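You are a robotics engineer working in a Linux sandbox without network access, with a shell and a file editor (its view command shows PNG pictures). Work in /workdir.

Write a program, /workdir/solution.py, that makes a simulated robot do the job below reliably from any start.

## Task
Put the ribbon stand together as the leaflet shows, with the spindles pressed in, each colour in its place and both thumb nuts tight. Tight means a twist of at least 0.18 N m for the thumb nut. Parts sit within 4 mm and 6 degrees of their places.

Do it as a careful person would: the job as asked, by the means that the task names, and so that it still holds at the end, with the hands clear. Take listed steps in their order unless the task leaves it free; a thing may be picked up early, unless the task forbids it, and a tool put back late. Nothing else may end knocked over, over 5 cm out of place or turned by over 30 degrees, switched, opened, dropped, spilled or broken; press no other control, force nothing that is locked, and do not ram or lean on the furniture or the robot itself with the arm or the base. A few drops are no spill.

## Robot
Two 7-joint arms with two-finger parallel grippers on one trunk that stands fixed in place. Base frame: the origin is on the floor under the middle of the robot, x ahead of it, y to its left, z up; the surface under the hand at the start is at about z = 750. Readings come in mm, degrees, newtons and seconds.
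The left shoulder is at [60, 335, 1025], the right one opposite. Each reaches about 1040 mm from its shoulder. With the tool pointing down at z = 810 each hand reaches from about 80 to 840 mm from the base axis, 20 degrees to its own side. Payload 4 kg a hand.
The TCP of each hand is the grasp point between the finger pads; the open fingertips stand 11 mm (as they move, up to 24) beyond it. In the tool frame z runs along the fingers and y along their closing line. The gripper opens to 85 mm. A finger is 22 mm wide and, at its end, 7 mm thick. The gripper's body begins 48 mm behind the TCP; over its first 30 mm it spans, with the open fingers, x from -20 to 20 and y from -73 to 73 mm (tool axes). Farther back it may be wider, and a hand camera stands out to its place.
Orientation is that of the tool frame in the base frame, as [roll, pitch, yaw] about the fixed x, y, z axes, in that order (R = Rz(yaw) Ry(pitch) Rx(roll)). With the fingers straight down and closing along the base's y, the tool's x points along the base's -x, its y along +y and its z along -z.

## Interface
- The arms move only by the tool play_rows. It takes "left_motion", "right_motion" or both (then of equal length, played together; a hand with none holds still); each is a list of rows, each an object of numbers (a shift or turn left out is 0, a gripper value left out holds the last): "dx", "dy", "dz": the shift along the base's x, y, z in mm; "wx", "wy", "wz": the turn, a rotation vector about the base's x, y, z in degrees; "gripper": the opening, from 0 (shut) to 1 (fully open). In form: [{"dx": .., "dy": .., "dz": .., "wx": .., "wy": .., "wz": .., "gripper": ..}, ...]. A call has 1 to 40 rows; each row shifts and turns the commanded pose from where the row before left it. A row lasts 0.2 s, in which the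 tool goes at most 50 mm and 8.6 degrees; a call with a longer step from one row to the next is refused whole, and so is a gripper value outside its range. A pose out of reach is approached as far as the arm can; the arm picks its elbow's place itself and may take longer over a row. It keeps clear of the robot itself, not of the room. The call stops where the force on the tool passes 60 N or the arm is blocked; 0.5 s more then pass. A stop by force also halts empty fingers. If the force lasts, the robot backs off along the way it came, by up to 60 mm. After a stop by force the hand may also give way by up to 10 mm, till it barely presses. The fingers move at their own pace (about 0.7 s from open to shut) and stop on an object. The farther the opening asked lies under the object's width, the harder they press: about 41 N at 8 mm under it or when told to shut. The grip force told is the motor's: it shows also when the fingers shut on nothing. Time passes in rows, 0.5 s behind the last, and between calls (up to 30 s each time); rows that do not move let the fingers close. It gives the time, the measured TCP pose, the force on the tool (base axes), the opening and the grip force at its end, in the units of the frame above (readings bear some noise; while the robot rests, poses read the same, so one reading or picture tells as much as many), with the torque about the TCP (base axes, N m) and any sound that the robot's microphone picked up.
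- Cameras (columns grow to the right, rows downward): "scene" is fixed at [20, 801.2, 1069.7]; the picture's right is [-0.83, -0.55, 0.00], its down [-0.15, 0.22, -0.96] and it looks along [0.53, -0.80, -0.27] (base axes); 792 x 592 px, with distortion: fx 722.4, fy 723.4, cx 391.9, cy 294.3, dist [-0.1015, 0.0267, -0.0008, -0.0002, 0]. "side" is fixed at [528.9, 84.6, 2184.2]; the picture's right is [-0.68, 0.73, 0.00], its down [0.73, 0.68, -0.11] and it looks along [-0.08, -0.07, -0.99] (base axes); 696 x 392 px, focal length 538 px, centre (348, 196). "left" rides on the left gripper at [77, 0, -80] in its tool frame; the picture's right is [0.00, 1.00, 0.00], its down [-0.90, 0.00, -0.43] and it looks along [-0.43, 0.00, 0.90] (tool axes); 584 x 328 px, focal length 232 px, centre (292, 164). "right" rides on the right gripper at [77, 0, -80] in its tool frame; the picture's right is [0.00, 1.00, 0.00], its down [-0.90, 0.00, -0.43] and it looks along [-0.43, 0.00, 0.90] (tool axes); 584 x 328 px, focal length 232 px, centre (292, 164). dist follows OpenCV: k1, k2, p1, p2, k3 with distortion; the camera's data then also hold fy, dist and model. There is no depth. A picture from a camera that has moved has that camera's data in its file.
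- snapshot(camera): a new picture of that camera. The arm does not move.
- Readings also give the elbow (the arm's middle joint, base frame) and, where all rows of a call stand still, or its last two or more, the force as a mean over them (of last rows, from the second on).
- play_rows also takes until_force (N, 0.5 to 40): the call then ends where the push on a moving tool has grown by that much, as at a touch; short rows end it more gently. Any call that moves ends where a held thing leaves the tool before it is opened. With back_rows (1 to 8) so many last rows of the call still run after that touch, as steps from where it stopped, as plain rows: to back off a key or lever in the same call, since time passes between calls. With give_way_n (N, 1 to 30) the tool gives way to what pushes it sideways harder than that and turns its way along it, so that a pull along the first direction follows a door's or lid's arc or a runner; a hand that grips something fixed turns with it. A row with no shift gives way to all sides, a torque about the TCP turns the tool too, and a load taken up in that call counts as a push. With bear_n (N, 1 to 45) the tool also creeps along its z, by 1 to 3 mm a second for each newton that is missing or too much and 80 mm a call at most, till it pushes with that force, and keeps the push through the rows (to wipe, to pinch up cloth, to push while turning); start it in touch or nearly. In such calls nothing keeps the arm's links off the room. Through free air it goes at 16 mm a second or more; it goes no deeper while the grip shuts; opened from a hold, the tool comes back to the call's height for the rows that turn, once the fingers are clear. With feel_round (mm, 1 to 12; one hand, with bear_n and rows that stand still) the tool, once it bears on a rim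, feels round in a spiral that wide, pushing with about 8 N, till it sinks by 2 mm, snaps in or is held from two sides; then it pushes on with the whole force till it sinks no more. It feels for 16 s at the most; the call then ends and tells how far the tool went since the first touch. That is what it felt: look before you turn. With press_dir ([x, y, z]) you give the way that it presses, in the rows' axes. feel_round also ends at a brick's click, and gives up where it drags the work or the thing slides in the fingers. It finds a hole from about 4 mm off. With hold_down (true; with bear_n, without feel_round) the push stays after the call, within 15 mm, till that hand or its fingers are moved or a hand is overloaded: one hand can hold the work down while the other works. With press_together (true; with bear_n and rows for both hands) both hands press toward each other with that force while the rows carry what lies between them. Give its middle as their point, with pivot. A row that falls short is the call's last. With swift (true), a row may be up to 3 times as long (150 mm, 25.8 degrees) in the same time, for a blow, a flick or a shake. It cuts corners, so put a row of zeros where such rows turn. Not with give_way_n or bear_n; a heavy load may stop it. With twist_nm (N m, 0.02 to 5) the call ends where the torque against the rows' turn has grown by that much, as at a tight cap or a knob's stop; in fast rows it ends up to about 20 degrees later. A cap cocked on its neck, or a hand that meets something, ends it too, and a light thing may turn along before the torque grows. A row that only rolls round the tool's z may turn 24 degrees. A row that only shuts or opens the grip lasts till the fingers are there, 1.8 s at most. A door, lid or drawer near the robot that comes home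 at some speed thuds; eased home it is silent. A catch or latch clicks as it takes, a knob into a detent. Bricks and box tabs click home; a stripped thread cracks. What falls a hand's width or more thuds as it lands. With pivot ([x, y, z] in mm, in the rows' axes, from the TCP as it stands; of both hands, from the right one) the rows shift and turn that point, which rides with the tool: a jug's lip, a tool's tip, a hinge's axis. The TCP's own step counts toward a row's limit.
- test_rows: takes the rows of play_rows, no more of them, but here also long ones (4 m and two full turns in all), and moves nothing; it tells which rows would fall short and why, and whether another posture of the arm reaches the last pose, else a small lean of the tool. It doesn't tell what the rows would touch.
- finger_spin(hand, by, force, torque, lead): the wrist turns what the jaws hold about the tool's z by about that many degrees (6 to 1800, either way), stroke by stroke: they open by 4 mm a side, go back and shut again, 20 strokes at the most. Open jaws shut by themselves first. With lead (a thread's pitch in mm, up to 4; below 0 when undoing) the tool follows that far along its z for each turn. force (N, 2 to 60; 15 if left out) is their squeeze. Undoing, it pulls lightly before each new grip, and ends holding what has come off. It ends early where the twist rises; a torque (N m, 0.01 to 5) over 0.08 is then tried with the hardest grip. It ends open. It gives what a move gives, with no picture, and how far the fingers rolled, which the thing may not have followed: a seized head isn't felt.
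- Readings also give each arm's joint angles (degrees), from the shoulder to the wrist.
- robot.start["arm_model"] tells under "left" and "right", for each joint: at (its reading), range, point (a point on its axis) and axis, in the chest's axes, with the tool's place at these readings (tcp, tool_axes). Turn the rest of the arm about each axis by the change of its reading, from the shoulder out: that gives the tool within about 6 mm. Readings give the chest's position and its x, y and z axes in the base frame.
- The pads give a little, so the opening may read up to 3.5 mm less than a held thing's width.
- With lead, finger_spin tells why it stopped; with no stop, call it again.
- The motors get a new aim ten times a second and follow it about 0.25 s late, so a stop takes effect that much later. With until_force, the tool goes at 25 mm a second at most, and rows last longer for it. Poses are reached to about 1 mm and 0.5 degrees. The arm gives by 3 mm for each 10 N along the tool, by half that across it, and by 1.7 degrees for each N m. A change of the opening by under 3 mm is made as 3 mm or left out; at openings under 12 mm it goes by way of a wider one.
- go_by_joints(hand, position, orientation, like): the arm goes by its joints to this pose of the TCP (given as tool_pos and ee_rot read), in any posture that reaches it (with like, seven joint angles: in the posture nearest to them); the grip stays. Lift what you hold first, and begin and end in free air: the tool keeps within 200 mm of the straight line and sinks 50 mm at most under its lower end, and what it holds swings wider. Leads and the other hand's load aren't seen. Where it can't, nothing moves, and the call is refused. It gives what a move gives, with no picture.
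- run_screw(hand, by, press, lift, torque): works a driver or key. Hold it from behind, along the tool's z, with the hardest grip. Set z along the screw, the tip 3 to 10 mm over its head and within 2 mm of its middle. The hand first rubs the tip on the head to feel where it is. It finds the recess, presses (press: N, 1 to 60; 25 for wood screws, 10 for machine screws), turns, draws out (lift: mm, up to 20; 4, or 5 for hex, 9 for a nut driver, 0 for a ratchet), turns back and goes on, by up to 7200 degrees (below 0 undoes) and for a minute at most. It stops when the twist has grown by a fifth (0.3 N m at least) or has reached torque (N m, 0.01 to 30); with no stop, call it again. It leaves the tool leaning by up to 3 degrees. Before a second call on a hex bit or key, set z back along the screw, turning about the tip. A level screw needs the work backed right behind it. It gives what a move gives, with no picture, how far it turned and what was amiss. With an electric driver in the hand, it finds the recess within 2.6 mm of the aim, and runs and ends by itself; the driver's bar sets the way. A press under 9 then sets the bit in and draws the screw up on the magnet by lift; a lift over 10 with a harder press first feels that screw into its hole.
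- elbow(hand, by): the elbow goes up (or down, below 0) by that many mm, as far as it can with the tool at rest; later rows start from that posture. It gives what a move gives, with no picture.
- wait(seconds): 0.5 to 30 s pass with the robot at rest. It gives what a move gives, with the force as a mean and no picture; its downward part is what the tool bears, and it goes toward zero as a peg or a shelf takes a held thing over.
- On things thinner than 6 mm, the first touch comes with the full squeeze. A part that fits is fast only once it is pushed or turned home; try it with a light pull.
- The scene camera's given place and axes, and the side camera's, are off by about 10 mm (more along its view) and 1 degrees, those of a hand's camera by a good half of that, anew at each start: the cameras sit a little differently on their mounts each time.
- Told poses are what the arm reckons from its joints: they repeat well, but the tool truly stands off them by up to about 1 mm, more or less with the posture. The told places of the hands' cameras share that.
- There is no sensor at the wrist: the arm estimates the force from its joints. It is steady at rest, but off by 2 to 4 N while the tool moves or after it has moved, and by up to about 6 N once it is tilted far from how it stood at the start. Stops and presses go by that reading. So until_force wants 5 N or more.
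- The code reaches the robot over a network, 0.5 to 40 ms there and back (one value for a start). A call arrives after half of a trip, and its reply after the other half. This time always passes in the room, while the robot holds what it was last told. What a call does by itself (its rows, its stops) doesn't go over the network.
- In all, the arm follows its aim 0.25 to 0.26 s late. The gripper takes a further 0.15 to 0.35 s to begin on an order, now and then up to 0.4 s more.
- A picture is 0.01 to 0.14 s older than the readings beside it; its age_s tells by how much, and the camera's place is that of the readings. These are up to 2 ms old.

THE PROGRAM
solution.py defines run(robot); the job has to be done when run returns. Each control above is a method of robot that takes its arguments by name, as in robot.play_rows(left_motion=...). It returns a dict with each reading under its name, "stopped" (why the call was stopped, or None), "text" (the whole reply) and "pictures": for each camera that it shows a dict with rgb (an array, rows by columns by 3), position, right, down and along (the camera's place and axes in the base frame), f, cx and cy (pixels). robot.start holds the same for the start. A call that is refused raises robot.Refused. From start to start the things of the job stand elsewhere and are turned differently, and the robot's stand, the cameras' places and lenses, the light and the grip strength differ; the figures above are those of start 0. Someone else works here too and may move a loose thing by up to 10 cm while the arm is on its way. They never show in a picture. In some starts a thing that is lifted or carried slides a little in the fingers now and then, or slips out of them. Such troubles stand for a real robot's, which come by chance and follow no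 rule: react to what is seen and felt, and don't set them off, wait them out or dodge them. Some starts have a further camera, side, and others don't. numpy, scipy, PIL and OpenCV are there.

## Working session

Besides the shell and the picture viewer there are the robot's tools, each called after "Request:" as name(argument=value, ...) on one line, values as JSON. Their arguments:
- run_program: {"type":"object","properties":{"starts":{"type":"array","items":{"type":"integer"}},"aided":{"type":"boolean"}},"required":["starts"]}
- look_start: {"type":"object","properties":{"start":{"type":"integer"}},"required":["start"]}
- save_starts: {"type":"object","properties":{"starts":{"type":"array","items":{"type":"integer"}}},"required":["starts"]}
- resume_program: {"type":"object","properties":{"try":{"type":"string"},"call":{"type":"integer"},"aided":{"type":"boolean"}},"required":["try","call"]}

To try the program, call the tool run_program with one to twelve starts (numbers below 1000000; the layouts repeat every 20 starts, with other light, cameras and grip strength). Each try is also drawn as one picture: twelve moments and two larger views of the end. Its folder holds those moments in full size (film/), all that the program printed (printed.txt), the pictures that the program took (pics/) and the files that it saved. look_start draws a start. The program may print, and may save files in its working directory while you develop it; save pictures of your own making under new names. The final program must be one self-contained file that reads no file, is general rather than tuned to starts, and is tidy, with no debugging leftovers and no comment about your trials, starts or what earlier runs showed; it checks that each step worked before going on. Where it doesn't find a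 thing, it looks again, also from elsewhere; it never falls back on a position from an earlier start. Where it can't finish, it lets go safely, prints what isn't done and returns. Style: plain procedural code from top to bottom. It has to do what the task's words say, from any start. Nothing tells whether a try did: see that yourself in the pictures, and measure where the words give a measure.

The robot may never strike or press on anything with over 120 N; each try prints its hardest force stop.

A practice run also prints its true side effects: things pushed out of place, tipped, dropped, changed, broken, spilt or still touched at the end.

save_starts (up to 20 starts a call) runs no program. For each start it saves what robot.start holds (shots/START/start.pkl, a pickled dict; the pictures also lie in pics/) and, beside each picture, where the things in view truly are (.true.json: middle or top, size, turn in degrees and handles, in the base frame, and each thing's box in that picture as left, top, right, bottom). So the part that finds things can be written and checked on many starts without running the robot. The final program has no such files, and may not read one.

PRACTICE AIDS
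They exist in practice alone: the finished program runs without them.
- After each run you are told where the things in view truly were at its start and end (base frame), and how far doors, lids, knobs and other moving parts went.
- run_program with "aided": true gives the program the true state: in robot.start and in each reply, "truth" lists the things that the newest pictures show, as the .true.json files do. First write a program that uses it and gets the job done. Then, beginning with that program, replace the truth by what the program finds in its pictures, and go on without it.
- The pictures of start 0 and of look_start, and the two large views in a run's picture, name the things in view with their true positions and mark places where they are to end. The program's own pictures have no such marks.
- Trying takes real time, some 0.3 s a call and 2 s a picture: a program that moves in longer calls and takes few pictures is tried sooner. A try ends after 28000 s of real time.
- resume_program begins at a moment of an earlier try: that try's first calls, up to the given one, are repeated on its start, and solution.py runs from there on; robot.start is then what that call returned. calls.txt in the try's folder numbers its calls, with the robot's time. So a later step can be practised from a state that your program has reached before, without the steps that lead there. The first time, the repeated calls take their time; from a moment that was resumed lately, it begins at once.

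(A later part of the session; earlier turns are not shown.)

Request:
run_program(starts=[80,82,85,87,88,93,94,99,81,84,91,96], aided=true)

```text
start 80: the program ran to its end; ended at 376 s after 167 calls; force stops 0; side effects: ribbon spindle0 on the floor; picture: runs/021_start80/film.png
truly, at the start (base frame, mm): ribbon stand base middle [515.0, 0.0, 818.0], turned -90.0 degrees; white ribbon spool middle [462.0, 359.0, 775.0], turned -90.0 degrees; red ribbon spool middle [380.0, -403.0, 764.0], turned -90.0 degrees; pink ribbon spool middle [380.0, 403.0, 764.0], turned -90.0 degrees; yellow ribbon spool middle [484.0, -402.0, 768.0], turned 109.0 degrees; green ribbon spool middle [380.0, 227.0, 768.0], turned -90.0 degrees; purple ribbon spool middle [380.0, -227.0, 768.0], turned -90.0 degrees; black ribbon spool middle [380.0, 315.0, 764.0], turned -90.0 degrees; orange ribbon spool middle [462.0, -271.0, 764.0], turned -90.0 degrees; blue ribbon spool middle [380.0, -315.0, 764.0], turned -90.0 degrees; brown ribbon spool middle [462.0, 271.0, 764.0], turned -90.0 degrees; ribbon guide middle [538.0, -315.0, 774.0], turned -90.0 degrees; top bar middle [362.0, -10.0, 756.0], turned -92.0 degrees; spindle middle [530.0, 405.0, 813.0], turned -90.0 degrees; spindle middle [530.0, 350.0, 813.0], turned -90.0 degrees; spindle middle [530.0, 295.0, 813.0], turned -90.0 degrees
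truly, at the end (base frame, mm): ribbon stand base middle [515.0, 0.0, 818.0], turned -90.0 degrees; white ribbon spool middle [446.0, 491.0, 775.0], turned -67.0 degrees; red ribbon spool middle [380.0, -403.0, 764.0], turned -90.0 degrees; pink ribbon spool middle [354.0, 498.0, 764.0], turned -67.0 degrees; yellow ribbon spool middle [484.0, -402.0, 768.0], turned 109.0 degrees; green ribbon spool middle [419.0, 341.0, 768.0], turned -67.0 degrees; purple ribbon spool middle [380.0, -227.0, 768.0], turned -90.0 degrees; black ribbon spool middle [387.0, 419.0, 764.0], turned -66.0 degrees; orange ribbon spool middle [462.0, -271.0, 764.0], turned -90.0 degrees; blue ribbon spool middle [380.0, -315.0, 764.0], turned -90.0 degrees; brown ribbon spool middle [478.0, 413.0, 764.0], turned -67.0 degrees; ribbon guide middle [538.0, -315.0, 774.0], turned -90.0 degrees; top bar middle [362.0, -10.0, 756.0], turned -92.0 degrees; spindle middle [259.0, 58.0, 36.0], turned 64.0 degrees; spindle middle [547.0, 11.0, 777.0], turned -82.0 degrees; spindle middle [533.0, 82.0, 817.0], turned -81.0 degrees
[('spindle 1', 'placed', True), ('spindle 2', 'loose', False), ('spindle 3', 'loose', False), ('white', 'loose', True)]
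clock 375.9 pictures 41

start 82: the program ran to its end; ended at 816 s after 387 calls; force stops 0; side effects: none; picture: runs/021_start82/film.png
truly, at the start (base frame, mm): ribbon stand base middle [515.0, 50.0, 818.0], turned -90.0 degrees; white ribbon spool middle [473.0, 464.0, 775.0], turned 175.0 degrees; red ribbon spool middle [379.0, -343.0, 764.0], turned -90.0 degrees; pink ribbon spool middle [380.0, 453.0, 764.0], turned -90.0 degrees; yellow ribbon spool middle [461.0, -299.0, 768.0], turned -90.0 degrees; green ribbon spool middle [380.0, 277.0, 768.0], turned -90.0 degrees; purple ribbon spool middle [379.0, -167.0, 768.0], turned -90.0 degrees; black ribbon spool middle [380.0, 365.0, 764.0], turned -90.0 degrees; orange ribbon spool middle [461.0, -211.0, 764.0], turned -90.0 degrees; blue ribbon spool middle [379.0, -255.0, 764.0], turned -90.0 degrees; brown ribbon spool middle [462.0, 321.0, 764.0], turned -90.0 degrees; ribbon guide middle [537.0, -255.0, 774.0], turned -90.0 degrees; top bar middle [364.0, 60.0, 756.0], turned -84.0 degrees; spindle middle [530.0, 455.0, 813.0], turned -90.0 degrees; spindle middle [530.0, 400.0, 813.0], turned -90.0 degrees; spindle middle [530.0, 345.0, 813.0], turned -90.0 degrees
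truly, at the end (base frame, mm): ribbon stand base middle [515.0, 50.0, 818.0], turned -90.0 degrees; white ribbon spool middle [534.0, 133.0, 795.0], turned -143.0 degrees; red ribbon spool middle [379.0, -343.0, 764.0], turned -90.0 degrees; pink ribbon spool middle [380.0, 453.0, 764.0], turned -90.0 degrees; yellow ribbon spool middle [461.0, -299.0, 768.0], turned -90.0 degrees; green ribbon spool middle [380.0, 277.0, 768.0], turned -90.0 degrees; purple ribbon spool middle [379.0, -167.0, 768.0], turned -90.0 degrees; black ribbon spool middle [380.0, 365.0, 764.0], turned -90.0 degrees; orange ribbon spool middle [461.0, -211.0, 764.0], turned -90.0 degrees; blue ribbon spool middle [379.0, -255.0, 764.0], turned -90.0 degrees; brown ribbon spool middle [462.0, 321.0, 764.0], turned -90.0 degrees; ribbon guide middle [537.0, -255.0, 774.0], turned -90.0 degrees; top bar middle [364.0, 60.0, 756.0], turned -84.0 degrees; spindle middle [533.0, -32.0, 817.0], turned -132.0 degrees; spindle middle [533.0, 50.0, 817.0], turned 125.0 degrees; spindle middle [533.0, 132.0, 817.0], turned -90.0 degrees
[('spindle 1', 'placed', True), ('spindle 2', 'placed', True), ('spindle 3', 'placed', True), ('white', 'placed', True)]
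clock 816.1 pictures 93

start 85: the program ran to its end; ended at 842 s after 353 calls; force stops 0; side effects: none; picture: runs/021_start85/film.png
truly, at the start (base frame, mm): ribbon stand base middle [515.0, 0.0, 818.0], turned -90.0 degrees; white ribbon spool middle [468.0, 364.0, 775.0], turned -90.0 degrees; red ribbon spool middle [380.0, -403.0, 764.0], turned -90.0 degrees; pink ribbon spool middle [386.0, 408.0, 764.0], turned -90.0 degrees; yellow ribbon spool middle [454.0, -372.0, 768.0], turned 100.0 degrees; green ribbon spool middle [386.0, 232.0, 768.0], turned -90.0 degrees; purple ribbon spool middle [380.0, -227.0, 768.0], turned -90.0 degrees; black ribbon spool middle [386.0, 320.0, 764.0], turned -90.0 degrees; orange ribbon spool middle [462.0, -271.0, 764.0], turned -90.0 degrees; blue ribbon spool middle [380.0, -315.0, 764.0], turned -90.0 degrees; brown ribbon spool middle [468.0, 276.0, 764.0], turned -90.0 degrees; ribbon guide middle [538.0, -315.0, 774.0], turned -90.0 degrees; top bar middle [362.0, -16.0, 756.0], turned -94.0 degrees; spindle middle [536.0, 410.0, 813.0], turned -90.0 degrees; spindle middle [536.0, 355.0, 813.0], turned -90.0 degrees; spindle middle [536.0, 300.0, 813.0], turned -90.0 degrees
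truly, at the end (base frame, mm): ribbon stand base middle [515.0, 0.0, 818.0], turned -90.0 degrees; white ribbon spool middle [533.0, 81.0, 795.0], turned -113.0 degrees; red ribbon spool middle [380.0, -403.0, 764.0], turned -90.0 degrees; pink ribbon spool middle [386.0, 408.0, 764.0], turned -90.0 degrees; yellow ribbon spool middle [435.0, -525.0, 764.0], turned 102.0 degrees; green ribbon spool middle [386.0, 232.0, 768.0], turned -90.0 degrees; purple ribbon spool middle [380.0, -227.0, 768.0], turned -90.0 degrees; black ribbon spool middle [386.0, 320.0, 764.0], turned -90.0 degrees; orange ribbon spool middle [510.0, -545.0, 760.0], turned -92.0 degrees; blue ribbon spool middle [380.0, -315.0, 764.0], turned -90.0 degrees; brown ribbon spool middle [486.0, 531.0, 760.0], turned -89.0 degrees; ribbon guide middle [538.0, -315.0, 774.0], turned -90.0 degrees; top bar middle [362.0, -16.0, 756.0], turned -94.0 degrees; spindle middle [533.0, -82.0, 817.0], turned -80.0 degrees; spindle middle [533.0, 82.0, 817.0], turned -96.0 degrees; spindle middle [533.0, 0.0, 817.0], turned -146.0 degrees
[('spindle 1', 'placed', True), ('spindle 2', 'placed', True), ('spindle 3', 'placed', True), ('white', 'placed', True)]
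clock 842.4 pictures 104

start 87: the program ran to its end; ended at 497 s after 243 calls; force stops 0; side effects: none; picture: runs/021_start87/film.png
truly, at the start (base frame, mm): ribbon stand base middle [615.0, 0.0, 818.0], turned -90.0 degrees; white ribbon spool middle [562.0, 359.0, 775.0], turned -90.0 degrees; red ribbon spool middle [472.0, -400.0, 764.0], turned -90.0 degrees; pink ribbon spool middle [480.0, 403.0, 764.0], turned -90.0 degrees; yellow ribbon spool middle [554.0, -356.0, 768.0], turned -90.0 degrees; green ribbon spool middle [480.0, 227.0, 768.0], turned -90.0 degrees; purple ribbon spool middle [473.0, -224.0, 768.0], turned -90.0 degrees; black ribbon spool middle [480.0, 315.0, 764.0], turned -90.0 degrees; orange ribbon spool middle [554.0, -268.0, 764.0], turned -90.0 degrees; blue ribbon spool middle [472.0, -312.0, 764.0], turned -90.0 degrees; brown ribbon spool middle [562.0, 271.0, 764.0], turned -90.0 degrees; ribbon guide middle [630.0, -313.0, 774.0], turned -90.0 degrees; top bar middle [483.0, -12.0, 756.0], turned -91.0 degrees; spindle middle [630.0, 405.0, 813.0], turned -90.0 degrees; spindle middle [630.0, 350.0, 813.0], turned -90.0 degrees; spindle middle [630.0, 295.0, 813.0], turned -90.0 degrees
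truly, at the end (base frame, mm): ribbon stand base middle [615.0, 0.0, 818.0], turned -90.0 degrees; white ribbon spool middle [562.0, 359.0, 775.0], turned -90.0 degrees; red ribbon spool middle [472.0, -400.0, 764.0], turned -90.0 degrees; pink ribbon spool middle [480.0, 403.0, 764.0], turned -90.0 degrees; yellow ribbon spool middle [554.0, -356.0, 768.0], turned -90.0 degrees; green ribbon spool middle [480.0, 227.0, 768.0], turned -90.0 degrees; purple ribbon spool middle [473.0, -224.0, 768.0], turned -90.0 degrees; black ribbon spool middle [480.0, 315.0, 764.0], turned -90.0 degrees; orange ribbon spool middle [554.0, -268.0, 764.0], turned -90.0 degrees; blue ribbon spool middle [472.0, -312.0, 764.0], turned -90.0 degrees; brown ribbon spool middle [562.0, 271.0, 764.0], turned -90.0 degrees; ribbon guide middle [630.0, -313.0, 774.0], turned -90.0 degrees; top bar middle [483.0, -12.0, 756.0], turned -91.0 degrees; spindle middle [630.0, 405.0, 813.0], turned -90.0 degrees; spindle middle [633.0, 82.0, 817.0], turned -131.0 degrees; spindle middle [603.0, 319.0, 763.0], turned 176.0 degrees
[('spindle 1', 'placed', True), ('spindle 2', 'loose', False), ('spindle 3', 'loose', False), ('white', 'loose', True)]
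clock 497.4 pictures 63

start 88: the program ran to its end; ended at 644 s after 313 calls; force stops 0; side effects: none; picture: runs/021_start88/film.png
truly, at the start (base frame, mm): ribbon stand base middle [615.0, 100.0, 818.0], turned -90.0 degrees; white ribbon spool middle [562.0, 459.0, 775.0], turned -90.0 degrees; red ribbon spool middle [480.0, -303.0, 764.0], turned -90.0 degrees; pink ribbon spool middle [480.0, 503.0, 764.0], turned -90.0 degrees; yellow ribbon spool middle [570.0, -280.0, 768.0], turned -36.0 degrees; green ribbon spool middle [480.0, 327.0, 768.0], turned -90.0 degrees; purple ribbon spool middle [480.0, -127.0, 768.0], turned -90.0 degrees; black ribbon spool middle [480.0, 415.0, 764.0], turned -90.0 degrees; orange ribbon spool middle [562.0, -171.0, 764.0], turned -90.0 degrees; blue ribbon spool middle [480.0, -215.0, 764.0], turned -90.0 degrees; brown ribbon spool middle [562.0, 371.0, 764.0], turned -90.0 degrees; ribbon guide middle [638.0, -215.0, 774.0], turned -90.0 degrees; top bar middle [466.0, 83.0, 756.0], turned -86.0 degrees; spindle middle [630.0, 505.0, 813.0], turned -90.0 degrees; spindle middle [630.0, 450.0, 813.0], turned -90.0 degrees; spindle middle [630.0, 395.0, 813.0], turned -90.0 degrees
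truly, at the end (base frame, mm): ribbon stand base middle [615.0, 100.0, 818.0], turned -90.0 degrees; white ribbon spool middle [633.0, 181.0, 795.0], turned -77.0 degrees; red ribbon spool middle [480.0, -303.0, 764.0], turned -90.0 degrees; pink ribbon spool middle [479.0, 500.0, 764.0], turned -90.0 degrees; yellow ribbon spool middle [570.0, -280.0, 768.0], turned -36.0 degrees; green ribbon spool middle [480.0, 325.0, 768.0], turned -90.0 degrees; purple ribbon spool middle [480.0, -127.0, 768.0], turned -90.0 degrees; black ribbon spool middle [480.0, 412.0, 764.0], turned -90.0 degrees; orange ribbon spool middle [562.0, -171.0, 764.0], turned -90.0 degrees; blue ribbon spool middle [480.0, -215.0, 764.0], turned -90.0 degrees; brown ribbon spool middle [562.0, 369.0, 764.0], turned -90.0 degrees; ribbon guide middle [638.0, -215.0, 774.0], turned -90.0 degrees; top bar middle [466.0, 83.0, 756.0], turned -86.0 degrees; spindle middle [633.0, 18.0, 817.0], turned -30.0 degrees; spindle middle [633.0, 100.0, 817.0], turned -78.0 degrees; spindle middle [633.0, 182.0, 817.0], turned 104.0 degrees
[('spindle 1', 'placed', True), ('spindle 2', 'placed', True), ('spindle 3', 'placed', True), ('white', 'placed', True)]
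clock 643.7 pictures 82

start 93: the program ran to its end; ended at 339 s after 192 calls; force stops 0; side effects: none; picture: runs/021_start93/film.png
truly, at the start (base frame, mm): ribbon stand base middle [685.0, 37.0, 818.0], turned 168.0 degrees; white ribbon spool middle [562.0, 409.0, 775.0], turned -90.0 degrees; red ribbon spool middle [480.0, -353.0, 764.0], turned -90.0 degrees; pink ribbon spool middle [480.0, 453.0, 764.0], turned -90.0 degrees; yellow ribbon spool middle [560.0, -351.0, 768.0], turned 113.0 degrees; green ribbon spool middle [480.0, 277.0, 768.0], turned -90.0 degrees; purple ribbon spool middle [480.0, -177.0, 768.0], turned -90.0 degrees; black ribbon spool middle [480.0, 365.0, 764.0], turned -90.0 degrees; orange ribbon spool middle [562.0, -221.0, 764.0], turned -90.0 degrees; blue ribbon spool middle [480.0, -265.0, 764.0], turned -90.0 degrees; brown ribbon spool middle [562.0, 321.0, 764.0], turned -90.0 degrees; ribbon guide middle [638.0, -265.0, 774.0], turned -90.0 degrees; top bar middle [463.0, 34.0, 756.0], turned -89.0 degrees; spindle middle [630.0, 455.0, 813.0], turned -90.0 degrees; spindle middle [630.0, 400.0, 813.0], turned -90.0 degrees; spindle middle [630.0, 345.0, 813.0], turned -90.0 degrees
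truly, at the end (base frame, mm): ribbon stand base middle [685.0, 37.0, 818.0], turned 168.0 degrees; white ribbon spool middle [761.0, 3.0, 795.0], turned -79.0 degrees; red ribbon spool middle [480.0, -353.0, 764.0], turned -90.0 degrees; pink ribbon spool middle [480.0, 453.0, 764.0], turned -90.0 degrees; yellow ribbon spool middle [560.0, -351.0, 768.0], turned 113.0 degrees; green ribbon spool middle [480.0, 277.0, 768.0], turned -90.0 degrees; purple ribbon spool middle [480.0, -177.0, 768.0], turned -90.0 degrees; black ribbon spool middle [480.0, 365.0, 764.0], turned -90.0 degrees; orange ribbon spool middle [562.0, -221.0, 764.0], turned -90.0 degrees; blue ribbon spool middle [480.0, -265.0, 764.0], turned -90.0 degrees; brown ribbon spool middle [562.0, 321.0, 764.0], turned -90.0 degrees; ribbon guide middle [638.0, -265.0, 774.0], turned -90.0 degrees; top bar middle [463.0, 34.0, 756.0], turned -89.0 degrees; spindle middle [601.0, 36.0, 817.0], turned -66.0 degrees; spindle middle [681.0, 19.0, 817.0], turned -81.0 degrees; spindle middle [762.0, 2.0, 817.0], turned -124.0 degrees
[('spindle 1', 'placed', True), ('spindle 2', 'placed', True), ('spindle 3', 'placed', True), ('white', 'placed', True)]
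clock 339.1 pictures 51

start 94: the program ran to its end; ended at 572 s after 214 calls; force stops 0; side effects: none; picture: runs/021_start94/film.png
truly, at the start (base frame, mm): ribbon stand base middle [665.0, 50.0, 818.0], turned -90.0 degrees; white ribbon spool middle [625.0, 455.0, 775.0], turned -174.0 degrees; red ribbon spool middle [530.0, -353.0, 764.0], turned -90.0 degrees; pink ribbon spool middle [537.0, 449.0, 764.0], turned -89.0 degrees; yellow ribbon spool middle [635.0, -331.0, 768.0], turned -2.0 degrees; green ribbon spool middle [540.0, 273.0, 768.0], turned -89.0 degrees; purple ribbon spool middle [530.0, -177.0, 768.0], turned -90.0 degrees; black ribbon spool middle [538.0, 361.0, 764.0], turned -89.0 degrees; orange ribbon spool middle [612.0, -221.0, 764.0], turned -90.0 degrees; blue ribbon spool middle [530.0, -265.0, 764.0], turned -90.0 degrees; brown ribbon spool middle [621.0, 318.0, 764.0], turned -89.0 degrees; ribbon guide middle [688.0, -265.0, 774.0], turned -90.0 degrees; top bar middle [511.0, 36.0, 756.0], turned -90.0 degrees; spindle middle [687.0, 453.0, 813.0], turned -89.0 degrees; spindle middle [688.0, 398.0, 813.0], turned -89.0 degrees; spindle middle [689.0, 343.0, 813.0], turned -89.0 degrees
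truly, at the end (base frame, mm): ribbon stand base middle [665.0, 50.0, 818.0], turned -90.0 degrees; white ribbon spool middle [624.0, 454.0, 775.0], turned -174.0 degrees; red ribbon spool middle [530.0, -353.0, 764.0], turned -90.0 degrees; pink ribbon spool middle [561.0, 430.0, 764.0], turned -90.0 degrees; yellow ribbon spool middle [635.0, -331.0, 768.0], turned -2.0 degrees; green ribbon spool middle [540.0, 271.0, 768.0], turned -89.0 degrees; purple ribbon spool middle [530.0, -177.0, 768.0], turned -90.0 degrees; black ribbon spool middle [538.0, 359.0, 764.0], turned -89.0 degrees; orange ribbon spool middle [612.0, -221.0, 764.0], turned -90.0 degrees; blue ribbon spool middle [530.0, -265.0, 764.0], turned -90.0 degrees; brown ribbon spool middle [621.0, 317.0, 764.0], turned -89.0 degrees; ribbon guide middle [688.0, -265.0, 774.0], turned -90.0 degrees; top bar middle [511.0, 36.0, 756.0], turned -90.0 degrees; spindle middle [686.0, 452.0, 813.0], turned -89.0 degrees; spindle middle [688.0, 397.0, 813.0], turned -89.0 degrees; spindle middle [826.0, 65.0, 759.0], turned 111.0 degrees
[('spindle 1', 'loose', False), ('spindle 2', 'loose', False), ('spindle 3', 'loose', False), ('white', 'loose', True)]
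clock 571.9 pictures 70

start 99: the program ran to its end; ended at 462 s after 235 calls; force stops 0; side effects: none; picture: runs/021_start99/film.png
truly, at the start (base frame, mm): ribbon stand base middle [615.0, 150.0, 818.0], turned -90.0 degrees; white ribbon spool middle [575.0, 564.0, 775.0], turned -84.0 degrees; red ribbon spool middle [480.0, -253.0, 764.0], turned -90.0 degrees; pink ribbon spool middle [480.0, 553.0, 764.0], turned -90.0 degrees; yellow ribbon spool middle [572.0, -242.0, 768.0], turned 141.0 degrees; green ribbon spool middle [480.0, 377.0, 768.0], turned -90.0 degrees; purple ribbon spool middle [480.0, -77.0, 768.0], turned -90.0 degrees; black ribbon spool middle [480.0, 465.0, 764.0], turned -90.0 degrees; orange ribbon spool middle [562.0, -121.0, 764.0], turned -90.0 degrees; blue ribbon spool middle [480.0, -165.0, 764.0], turned -90.0 degrees; brown ribbon spool middle [562.0, 421.0, 764.0], turned -90.0 degrees; ribbon guide middle [638.0, -165.0, 774.0], turned -90.0 degrees; top bar middle [471.0, 147.0, 756.0], turned -86.0 degrees; spindle middle [630.0, 555.0, 813.0], turned -90.0 degrees; spindle middle [630.0, 500.0, 813.0], turned -90.0 degrees; spindle middle [630.0, 445.0, 813.0], turned -90.0 degrees
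truly, at the end (base frame, mm): ribbon stand base middle [615.0, 150.0, 818.0], turned -90.0 degrees; white ribbon spool middle [633.0, 231.0, 795.0], turned -63.0 degrees; red ribbon spool middle [480.0, -253.0, 764.0], turned -90.0 degrees; pink ribbon spool middle [480.0, 553.0, 764.0], turned -90.0 degrees; yellow ribbon spool middle [572.0, -242.0, 768.0], turned 141.0 degrees; green ribbon spool middle [480.0, 377.0, 768.0], turned -90.0 degrees; purple ribbon spool middle [480.0, -77.0, 768.0], turned -90.0 degrees; black ribbon spool middle [480.0, 465.0, 764.0], turned -90.0 degrees; orange ribbon spool middle [562.0, -121.0, 764.0], turned -90.0 degrees; blue ribbon spool middle [480.0, -165.0, 764.0], turned -90.0 degrees; brown ribbon spool middle [562.0, 421.0, 764.0], turned -90.0 degrees; ribbon guide middle [638.0, -165.0, 774.0], turned -90.0 degrees; top bar middle [471.0, 147.0, 756.0], turned -86.0 degrees; spindle middle [633.0, 232.0, 817.0], turned -89.0 degrees; spindle middle [633.0, 68.0, 817.0], turned 108.0 degrees; spindle middle [633.0, 150.0, 817.0], turned -96.0 degrees
[('spindle 1', 'placed', True), ('spindle 2', 'placed', True), ('spindle 3', 'placed', True), ('white', 'placed', True)]
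clock 461.9 pictures 58

start 81: the program ran to its end; ended at 562 s after 299 calls; force stops 0; side effects: none; picture: runs/021_start81/film.png
truly, at the start (base frame, mm): ribbon stand base middle [562.0, 48.0, 818.0], turned -164.0 degrees; white ribbon spool middle [462.0, 409.0, 775.0], turned -90.0 degrees; red ribbon spool middle [375.0, -345.0, 764.0], turned -90.0 degrees; pink ribbon spool middle [380.0, 453.0, 764.0], turned -90.0 degrees; yellow ribbon spool middle [457.0, -300.0, 768.0], turned -90.0 degrees; green ribbon spool middle [380.0, 277.0, 768.0], turned -90.0 degrees; purple ribbon spool middle [374.0, -169.0, 768.0], turned -90.0 degrees; black ribbon spool middle [380.0, 365.0, 764.0], turned -90.0 degrees; orange ribbon spool middle [456.0, -212.0, 764.0], turned -90.0 degrees; blue ribbon spool middle [375.0, -257.0, 764.0], turned -90.0 degrees; brown ribbon spool middle [462.0, 321.0, 764.0], turned -90.0 degrees; ribbon guide middle [533.0, -256.0, 774.0], turned -90.0 degrees; top bar middle [375.0, 50.0, 756.0], turned -90.0 degrees; spindle middle [530.0, 455.0, 813.0], turned -90.0 degrees; spindle middle [530.0, 400.0, 813.0], turned -90.0 degrees; spindle middle [530.0, 345.0, 813.0], turned -90.0 degrees
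truly, at the end (base frame, mm): ribbon stand base middle [562.0, 48.0, 818.0], turned -164.0 degrees; white ribbon spool middle [646.0, 54.0, 795.0], turned -91.0 degrees; red ribbon spool middle [375.0, -345.0, 764.0], turned -90.0 degrees; pink ribbon spool middle [380.0, 453.0, 764.0], turned -90.0 degrees; yellow ribbon spool middle [457.0, -300.0, 768.0], turned -90.0 degrees; green ribbon spool middle [380.0, 277.0, 768.0], turned -90.0 degrees; purple ribbon spool middle [374.0, -169.0, 768.0], turned -90.0 degrees; black ribbon spool middle [380.0, 365.0, 764.0], turned -90.0 degrees; orange ribbon spool middle [456.0, -212.0, 764.0], turned -90.0 degrees; blue ribbon spool middle [375.0, -257.0, 764.0], turned -90.0 degrees; brown ribbon spool middle [465.0, 160.0, 760.0], turned -111.0 degrees; ribbon guide middle [533.0, -256.0, 774.0], turned -90.0 degrees; top bar middle [375.0, 50.0, 756.0], turned -90.0 degrees; spindle middle [488.0, 8.0, 817.0], turned 9.0 degrees; spindle middle [567.0, 31.0, 817.0], turned 11.0 degrees; spindle middle [646.0, 54.0, 817.0], turned -66.0 degrees
[('spindle 1', 'placed', True), ('spindle 2', 'placed', True), ('spindle 3', 'placed', True), ('white', 'placed', True)]
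clock 562.2 pictures 78

start 84: the program ran to its end; ended at 289 s after 180 calls; force stops 0; side effects: none; picture: runs/021_start84/film.png
truly, at the start (base frame, mm): ribbon stand base middle [542.0, 127.0, 818.0], turned 1.0 degrees; white ribbon spool middle [419.0, 556.0, 775.0], turned 63.0 degrees; red ribbon spool middle [330.0, -253.0, 764.0], turned -90.0 degrees; pink ribbon spool middle [339.0, 559.0, 764.0], turned -92.0 degrees; yellow ribbon spool middle [430.0, -249.0, 768.0], turned -45.0 degrees; green ribbon spool middle [333.0, 383.0, 768.0], turned -92.0 degrees; purple ribbon spool middle [330.0, -77.0, 768.0], turned -90.0 degrees; black ribbon spool middle [336.0, 471.0, 764.0], turned -92.0 degrees; orange ribbon spool middle [412.0, -121.0, 764.0], turned -90.0 degrees; blue ribbon spool middle [330.0, -165.0, 764.0], turned -90.0 degrees; brown ribbon spool middle [416.0, 424.0, 764.0], turned -92.0 degrees; ribbon guide middle [488.0, -165.0, 774.0], turned -90.0 degrees; top bar middle [321.0, 137.0, 756.0], turned -84.0 degrees; spindle middle [489.0, 555.0, 813.0], turned -92.0 degrees; spindle middle [487.0, 500.0, 813.0], turned -92.0 degrees; spindle middle [485.0, 445.0, 813.0], turned -92.0 degrees
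truly, at the end (base frame, mm): ribbon stand base middle [542.0, 127.0, 818.0], turned 1.0 degrees; white ribbon spool middle [459.0, 144.0, 795.0], turned 63.0 degrees; red ribbon spool middle [330.0, -253.0, 764.0], turned -90.0 degrees; pink ribbon spool middle [339.0, 559.0, 764.0], turned -92.0 degrees; yellow ribbon spool middle [430.0, -249.0, 768.0], turned -45.0 degrees; green ribbon spool middle [333.0, 383.0, 768.0], turned -92.0 degrees; purple ribbon spool middle [330.0, -77.0, 768.0], turned -90.0 degrees; black ribbon spool middle [336.0, 471.0, 764.0], turned -92.0 degrees; orange ribbon spool middle [412.0, -121.0, 764.0], turned -90.0 degrees; blue ribbon spool middle [330.0, -165.0, 764.0], turned -90.0 degrees; brown ribbon spool middle [416.0, 424.0, 764.0], turned -92.0 degrees; ribbon guide middle [488.0, -165.0, 774.0], turned -90.0 degrees; top bar middle [321.0, 137.0, 756.0], turned -84.0 degrees; spindle middle [623.0, 146.0, 817.0], turned -117.0 degrees; spindle middle [541.0, 145.0, 817.0], turned -113.0 degrees; spindle middle [459.0, 144.0, 817.0], turned -78.0 degrees
[('spindle 1', 'placed', True), ('spindle 2', 'placed', True), ('spindle 3', 'placed', True), ('white', 'placed', True)]
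clock 289.0 pictures 48

start 91: the program ran to its end; ended at 1303 s after 405 calls; force stops 0; side effects: none; picture: runs/021_start91/film.png
truly, at the start (base frame, mm): ribbon stand base middle [678.0, 13.0, 818.0], turned -177.0 degrees; white ribbon spool middle [562.0, 359.0, 775.0], turned -90.0 degrees; red ribbon spool middle [480.0, -403.0, 764.0], turned -90.0 degrees; pink ribbon spool middle [480.0, 403.0, 764.0], turned -90.0 degrees; yellow ribbon spool middle [562.0, -359.0, 768.0], turned -90.0 degrees; green ribbon spool middle [480.0, 227.0, 768.0], turned -90.0 degrees; purple ribbon spool middle [480.0, -227.0, 768.0], turned -90.0 degrees; black ribbon spool middle [480.0, 315.0, 764.0], turned -90.0 degrees; orange ribbon spool middle [562.0, -271.0, 764.0], turned -90.0 degrees; blue ribbon spool middle [480.0, -315.0, 764.0], turned -90.0 degrees; brown ribbon spool middle [562.0, 271.0, 764.0], turned -90.0 degrees; ribbon guide middle [638.0, -315.0, 774.0], turned -90.0 degrees; top bar middle [461.0, 5.0, 756.0], turned -91.0 degrees; spindle middle [630.0, 405.0, 813.0], turned -90.0 degrees; spindle middle [630.0, 350.0, 813.0], turned -90.0 degrees; spindle middle [630.0, 295.0, 813.0], turned -90.0 degrees
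truly, at the end (base frame, mm): ribbon stand base middle [678.0, 13.0, 818.0], turned -177.0 degrees; white ribbon spool middle [562.0, 359.0, 775.0], turned -90.0 degrees; red ribbon spool middle [480.0, -403.0, 764.0], turned -90.0 degrees; pink ribbon spool middle [480.0, 403.0, 764.0], turned -90.0 degrees; yellow ribbon spool middle [530.0, -525.0, 764.0], turned -91.0 degrees; green ribbon spool middle [480.0, 227.0, 768.0], turned -90.0 degrees; purple ribbon spool middle [480.0, -227.0, 768.0], turned -90.0 degrees; black ribbon spool middle [480.0, 315.0, 764.0], turned -90.0 degrees; orange ribbon spool middle [535.0, 120.0, 760.0], turned -94.0 degrees; blue ribbon spool middle [480.0, -315.0, 764.0], turned -90.0 degrees; brown ribbon spool middle [562.0, 271.0, 764.0], turned -90.0 degrees; ribbon guide middle [638.0, -315.0, 774.0], turned -90.0 degrees; top bar middle [461.0, 5.0, 756.0], turned -91.0 degrees; spindle middle [748.0, 12.0, 824.0], turned -108.0 degrees; spindle middle [630.0, 350.0, 813.0], turned -90.0 degrees; spindle middle [630.0, 295.0, 813.0], turned -90.0 degrees
[('spindle 1', 'lost', False), ('spindle 2', 'loose', False), ('spindle 3', 'loose', False), ('white', 'loose', True)]
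clock 1303.5 pictures 167

start 96: the program ran to its end; ended at 385 s after 211 calls; force stops 0; side effects: none; picture: runs/021_start96/film.png
truly, at the start (base frame, mm): ribbon stand base middle [665.0, 100.0, 818.0], turned -90.0 degrees; white ribbon spool middle [612.0, 459.0, 775.0], turned -90.0 degrees; red ribbon spool middle [530.0, -303.0, 764.0], turned -90.0 degrees; pink ribbon spool middle [530.0, 503.0, 764.0], turned -90.0 degrees; yellow ribbon spool middle [620.0, -305.0, 768.0], turned -165.0 degrees; green ribbon spool middle [530.0, 327.0, 768.0], turned -90.0 degrees; purple ribbon spool middle [530.0, -127.0, 768.0], turned -90.0 degrees; black ribbon spool middle [530.0, 415.0, 764.0], turned -90.0 degrees; orange ribbon spool middle [612.0, -171.0, 764.0], turned -90.0 degrees; blue ribbon spool middle [530.0, -215.0, 764.0], turned -90.0 degrees; brown ribbon spool middle [612.0, 371.0, 764.0], turned -90.0 degrees; ribbon guide middle [688.0, -215.0, 774.0], turned -90.0 degrees; top bar middle [515.0, 101.0, 756.0], turned -90.0 degrees; spindle middle [680.0, 505.0, 813.0], turned -90.0 degrees; spindle middle [680.0, 450.0, 813.0], turned -90.0 degrees; spindle middle [680.0, 395.0, 813.0], turned -90.0 degrees
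truly, at the end (base frame, mm): ribbon stand base middle [665.0, 100.0, 818.0], turned -90.0 degrees; white ribbon spool middle [684.0, 182.0, 795.0], turned -113.0 degrees; red ribbon spool middle [530.0, -303.0, 764.0], turned -90.0 degrees; pink ribbon spool middle [530.0, 503.0, 764.0], turned -90.0 degrees; yellow ribbon spool middle [620.0, -305.0, 768.0], turned -165.0 degrees; green ribbon spool middle [530.0, 327.0, 768.0], turned -90.0 degrees; purple ribbon spool middle [530.0, -127.0, 768.0], turned -90.0 degrees; black ribbon spool middle [530.0, 415.0, 764.0], turned -90.0 degrees; orange ribbon spool middle [612.0, -171.0, 764.0], turned -90.0 degrees; blue ribbon spool middle [530.0, -215.0, 764.0], turned -90.0 degrees; brown ribbon spool middle [612.0, 371.0, 764.0], turned -90.0 degrees; ribbon guide middle [688.0, -215.0, 774.0], turned -90.0 degrees; top bar middle [515.0, 101.0, 756.0], turned -90.0 degrees; spindle middle [683.0, 18.0, 817.0], turned 151.0 degrees; spindle middle [683.0, 100.0, 817.0], turned -106.0 degrees; spindle middle [683.0, 182.0, 817.0], turned -75.0 degrees
[('spindle 1', 'placed', True), ('spindle 2', 'placed', True), ('spindle 3', 'placed', True), ('white', 'placed', True)]
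clock 385.0 pictures 54
```

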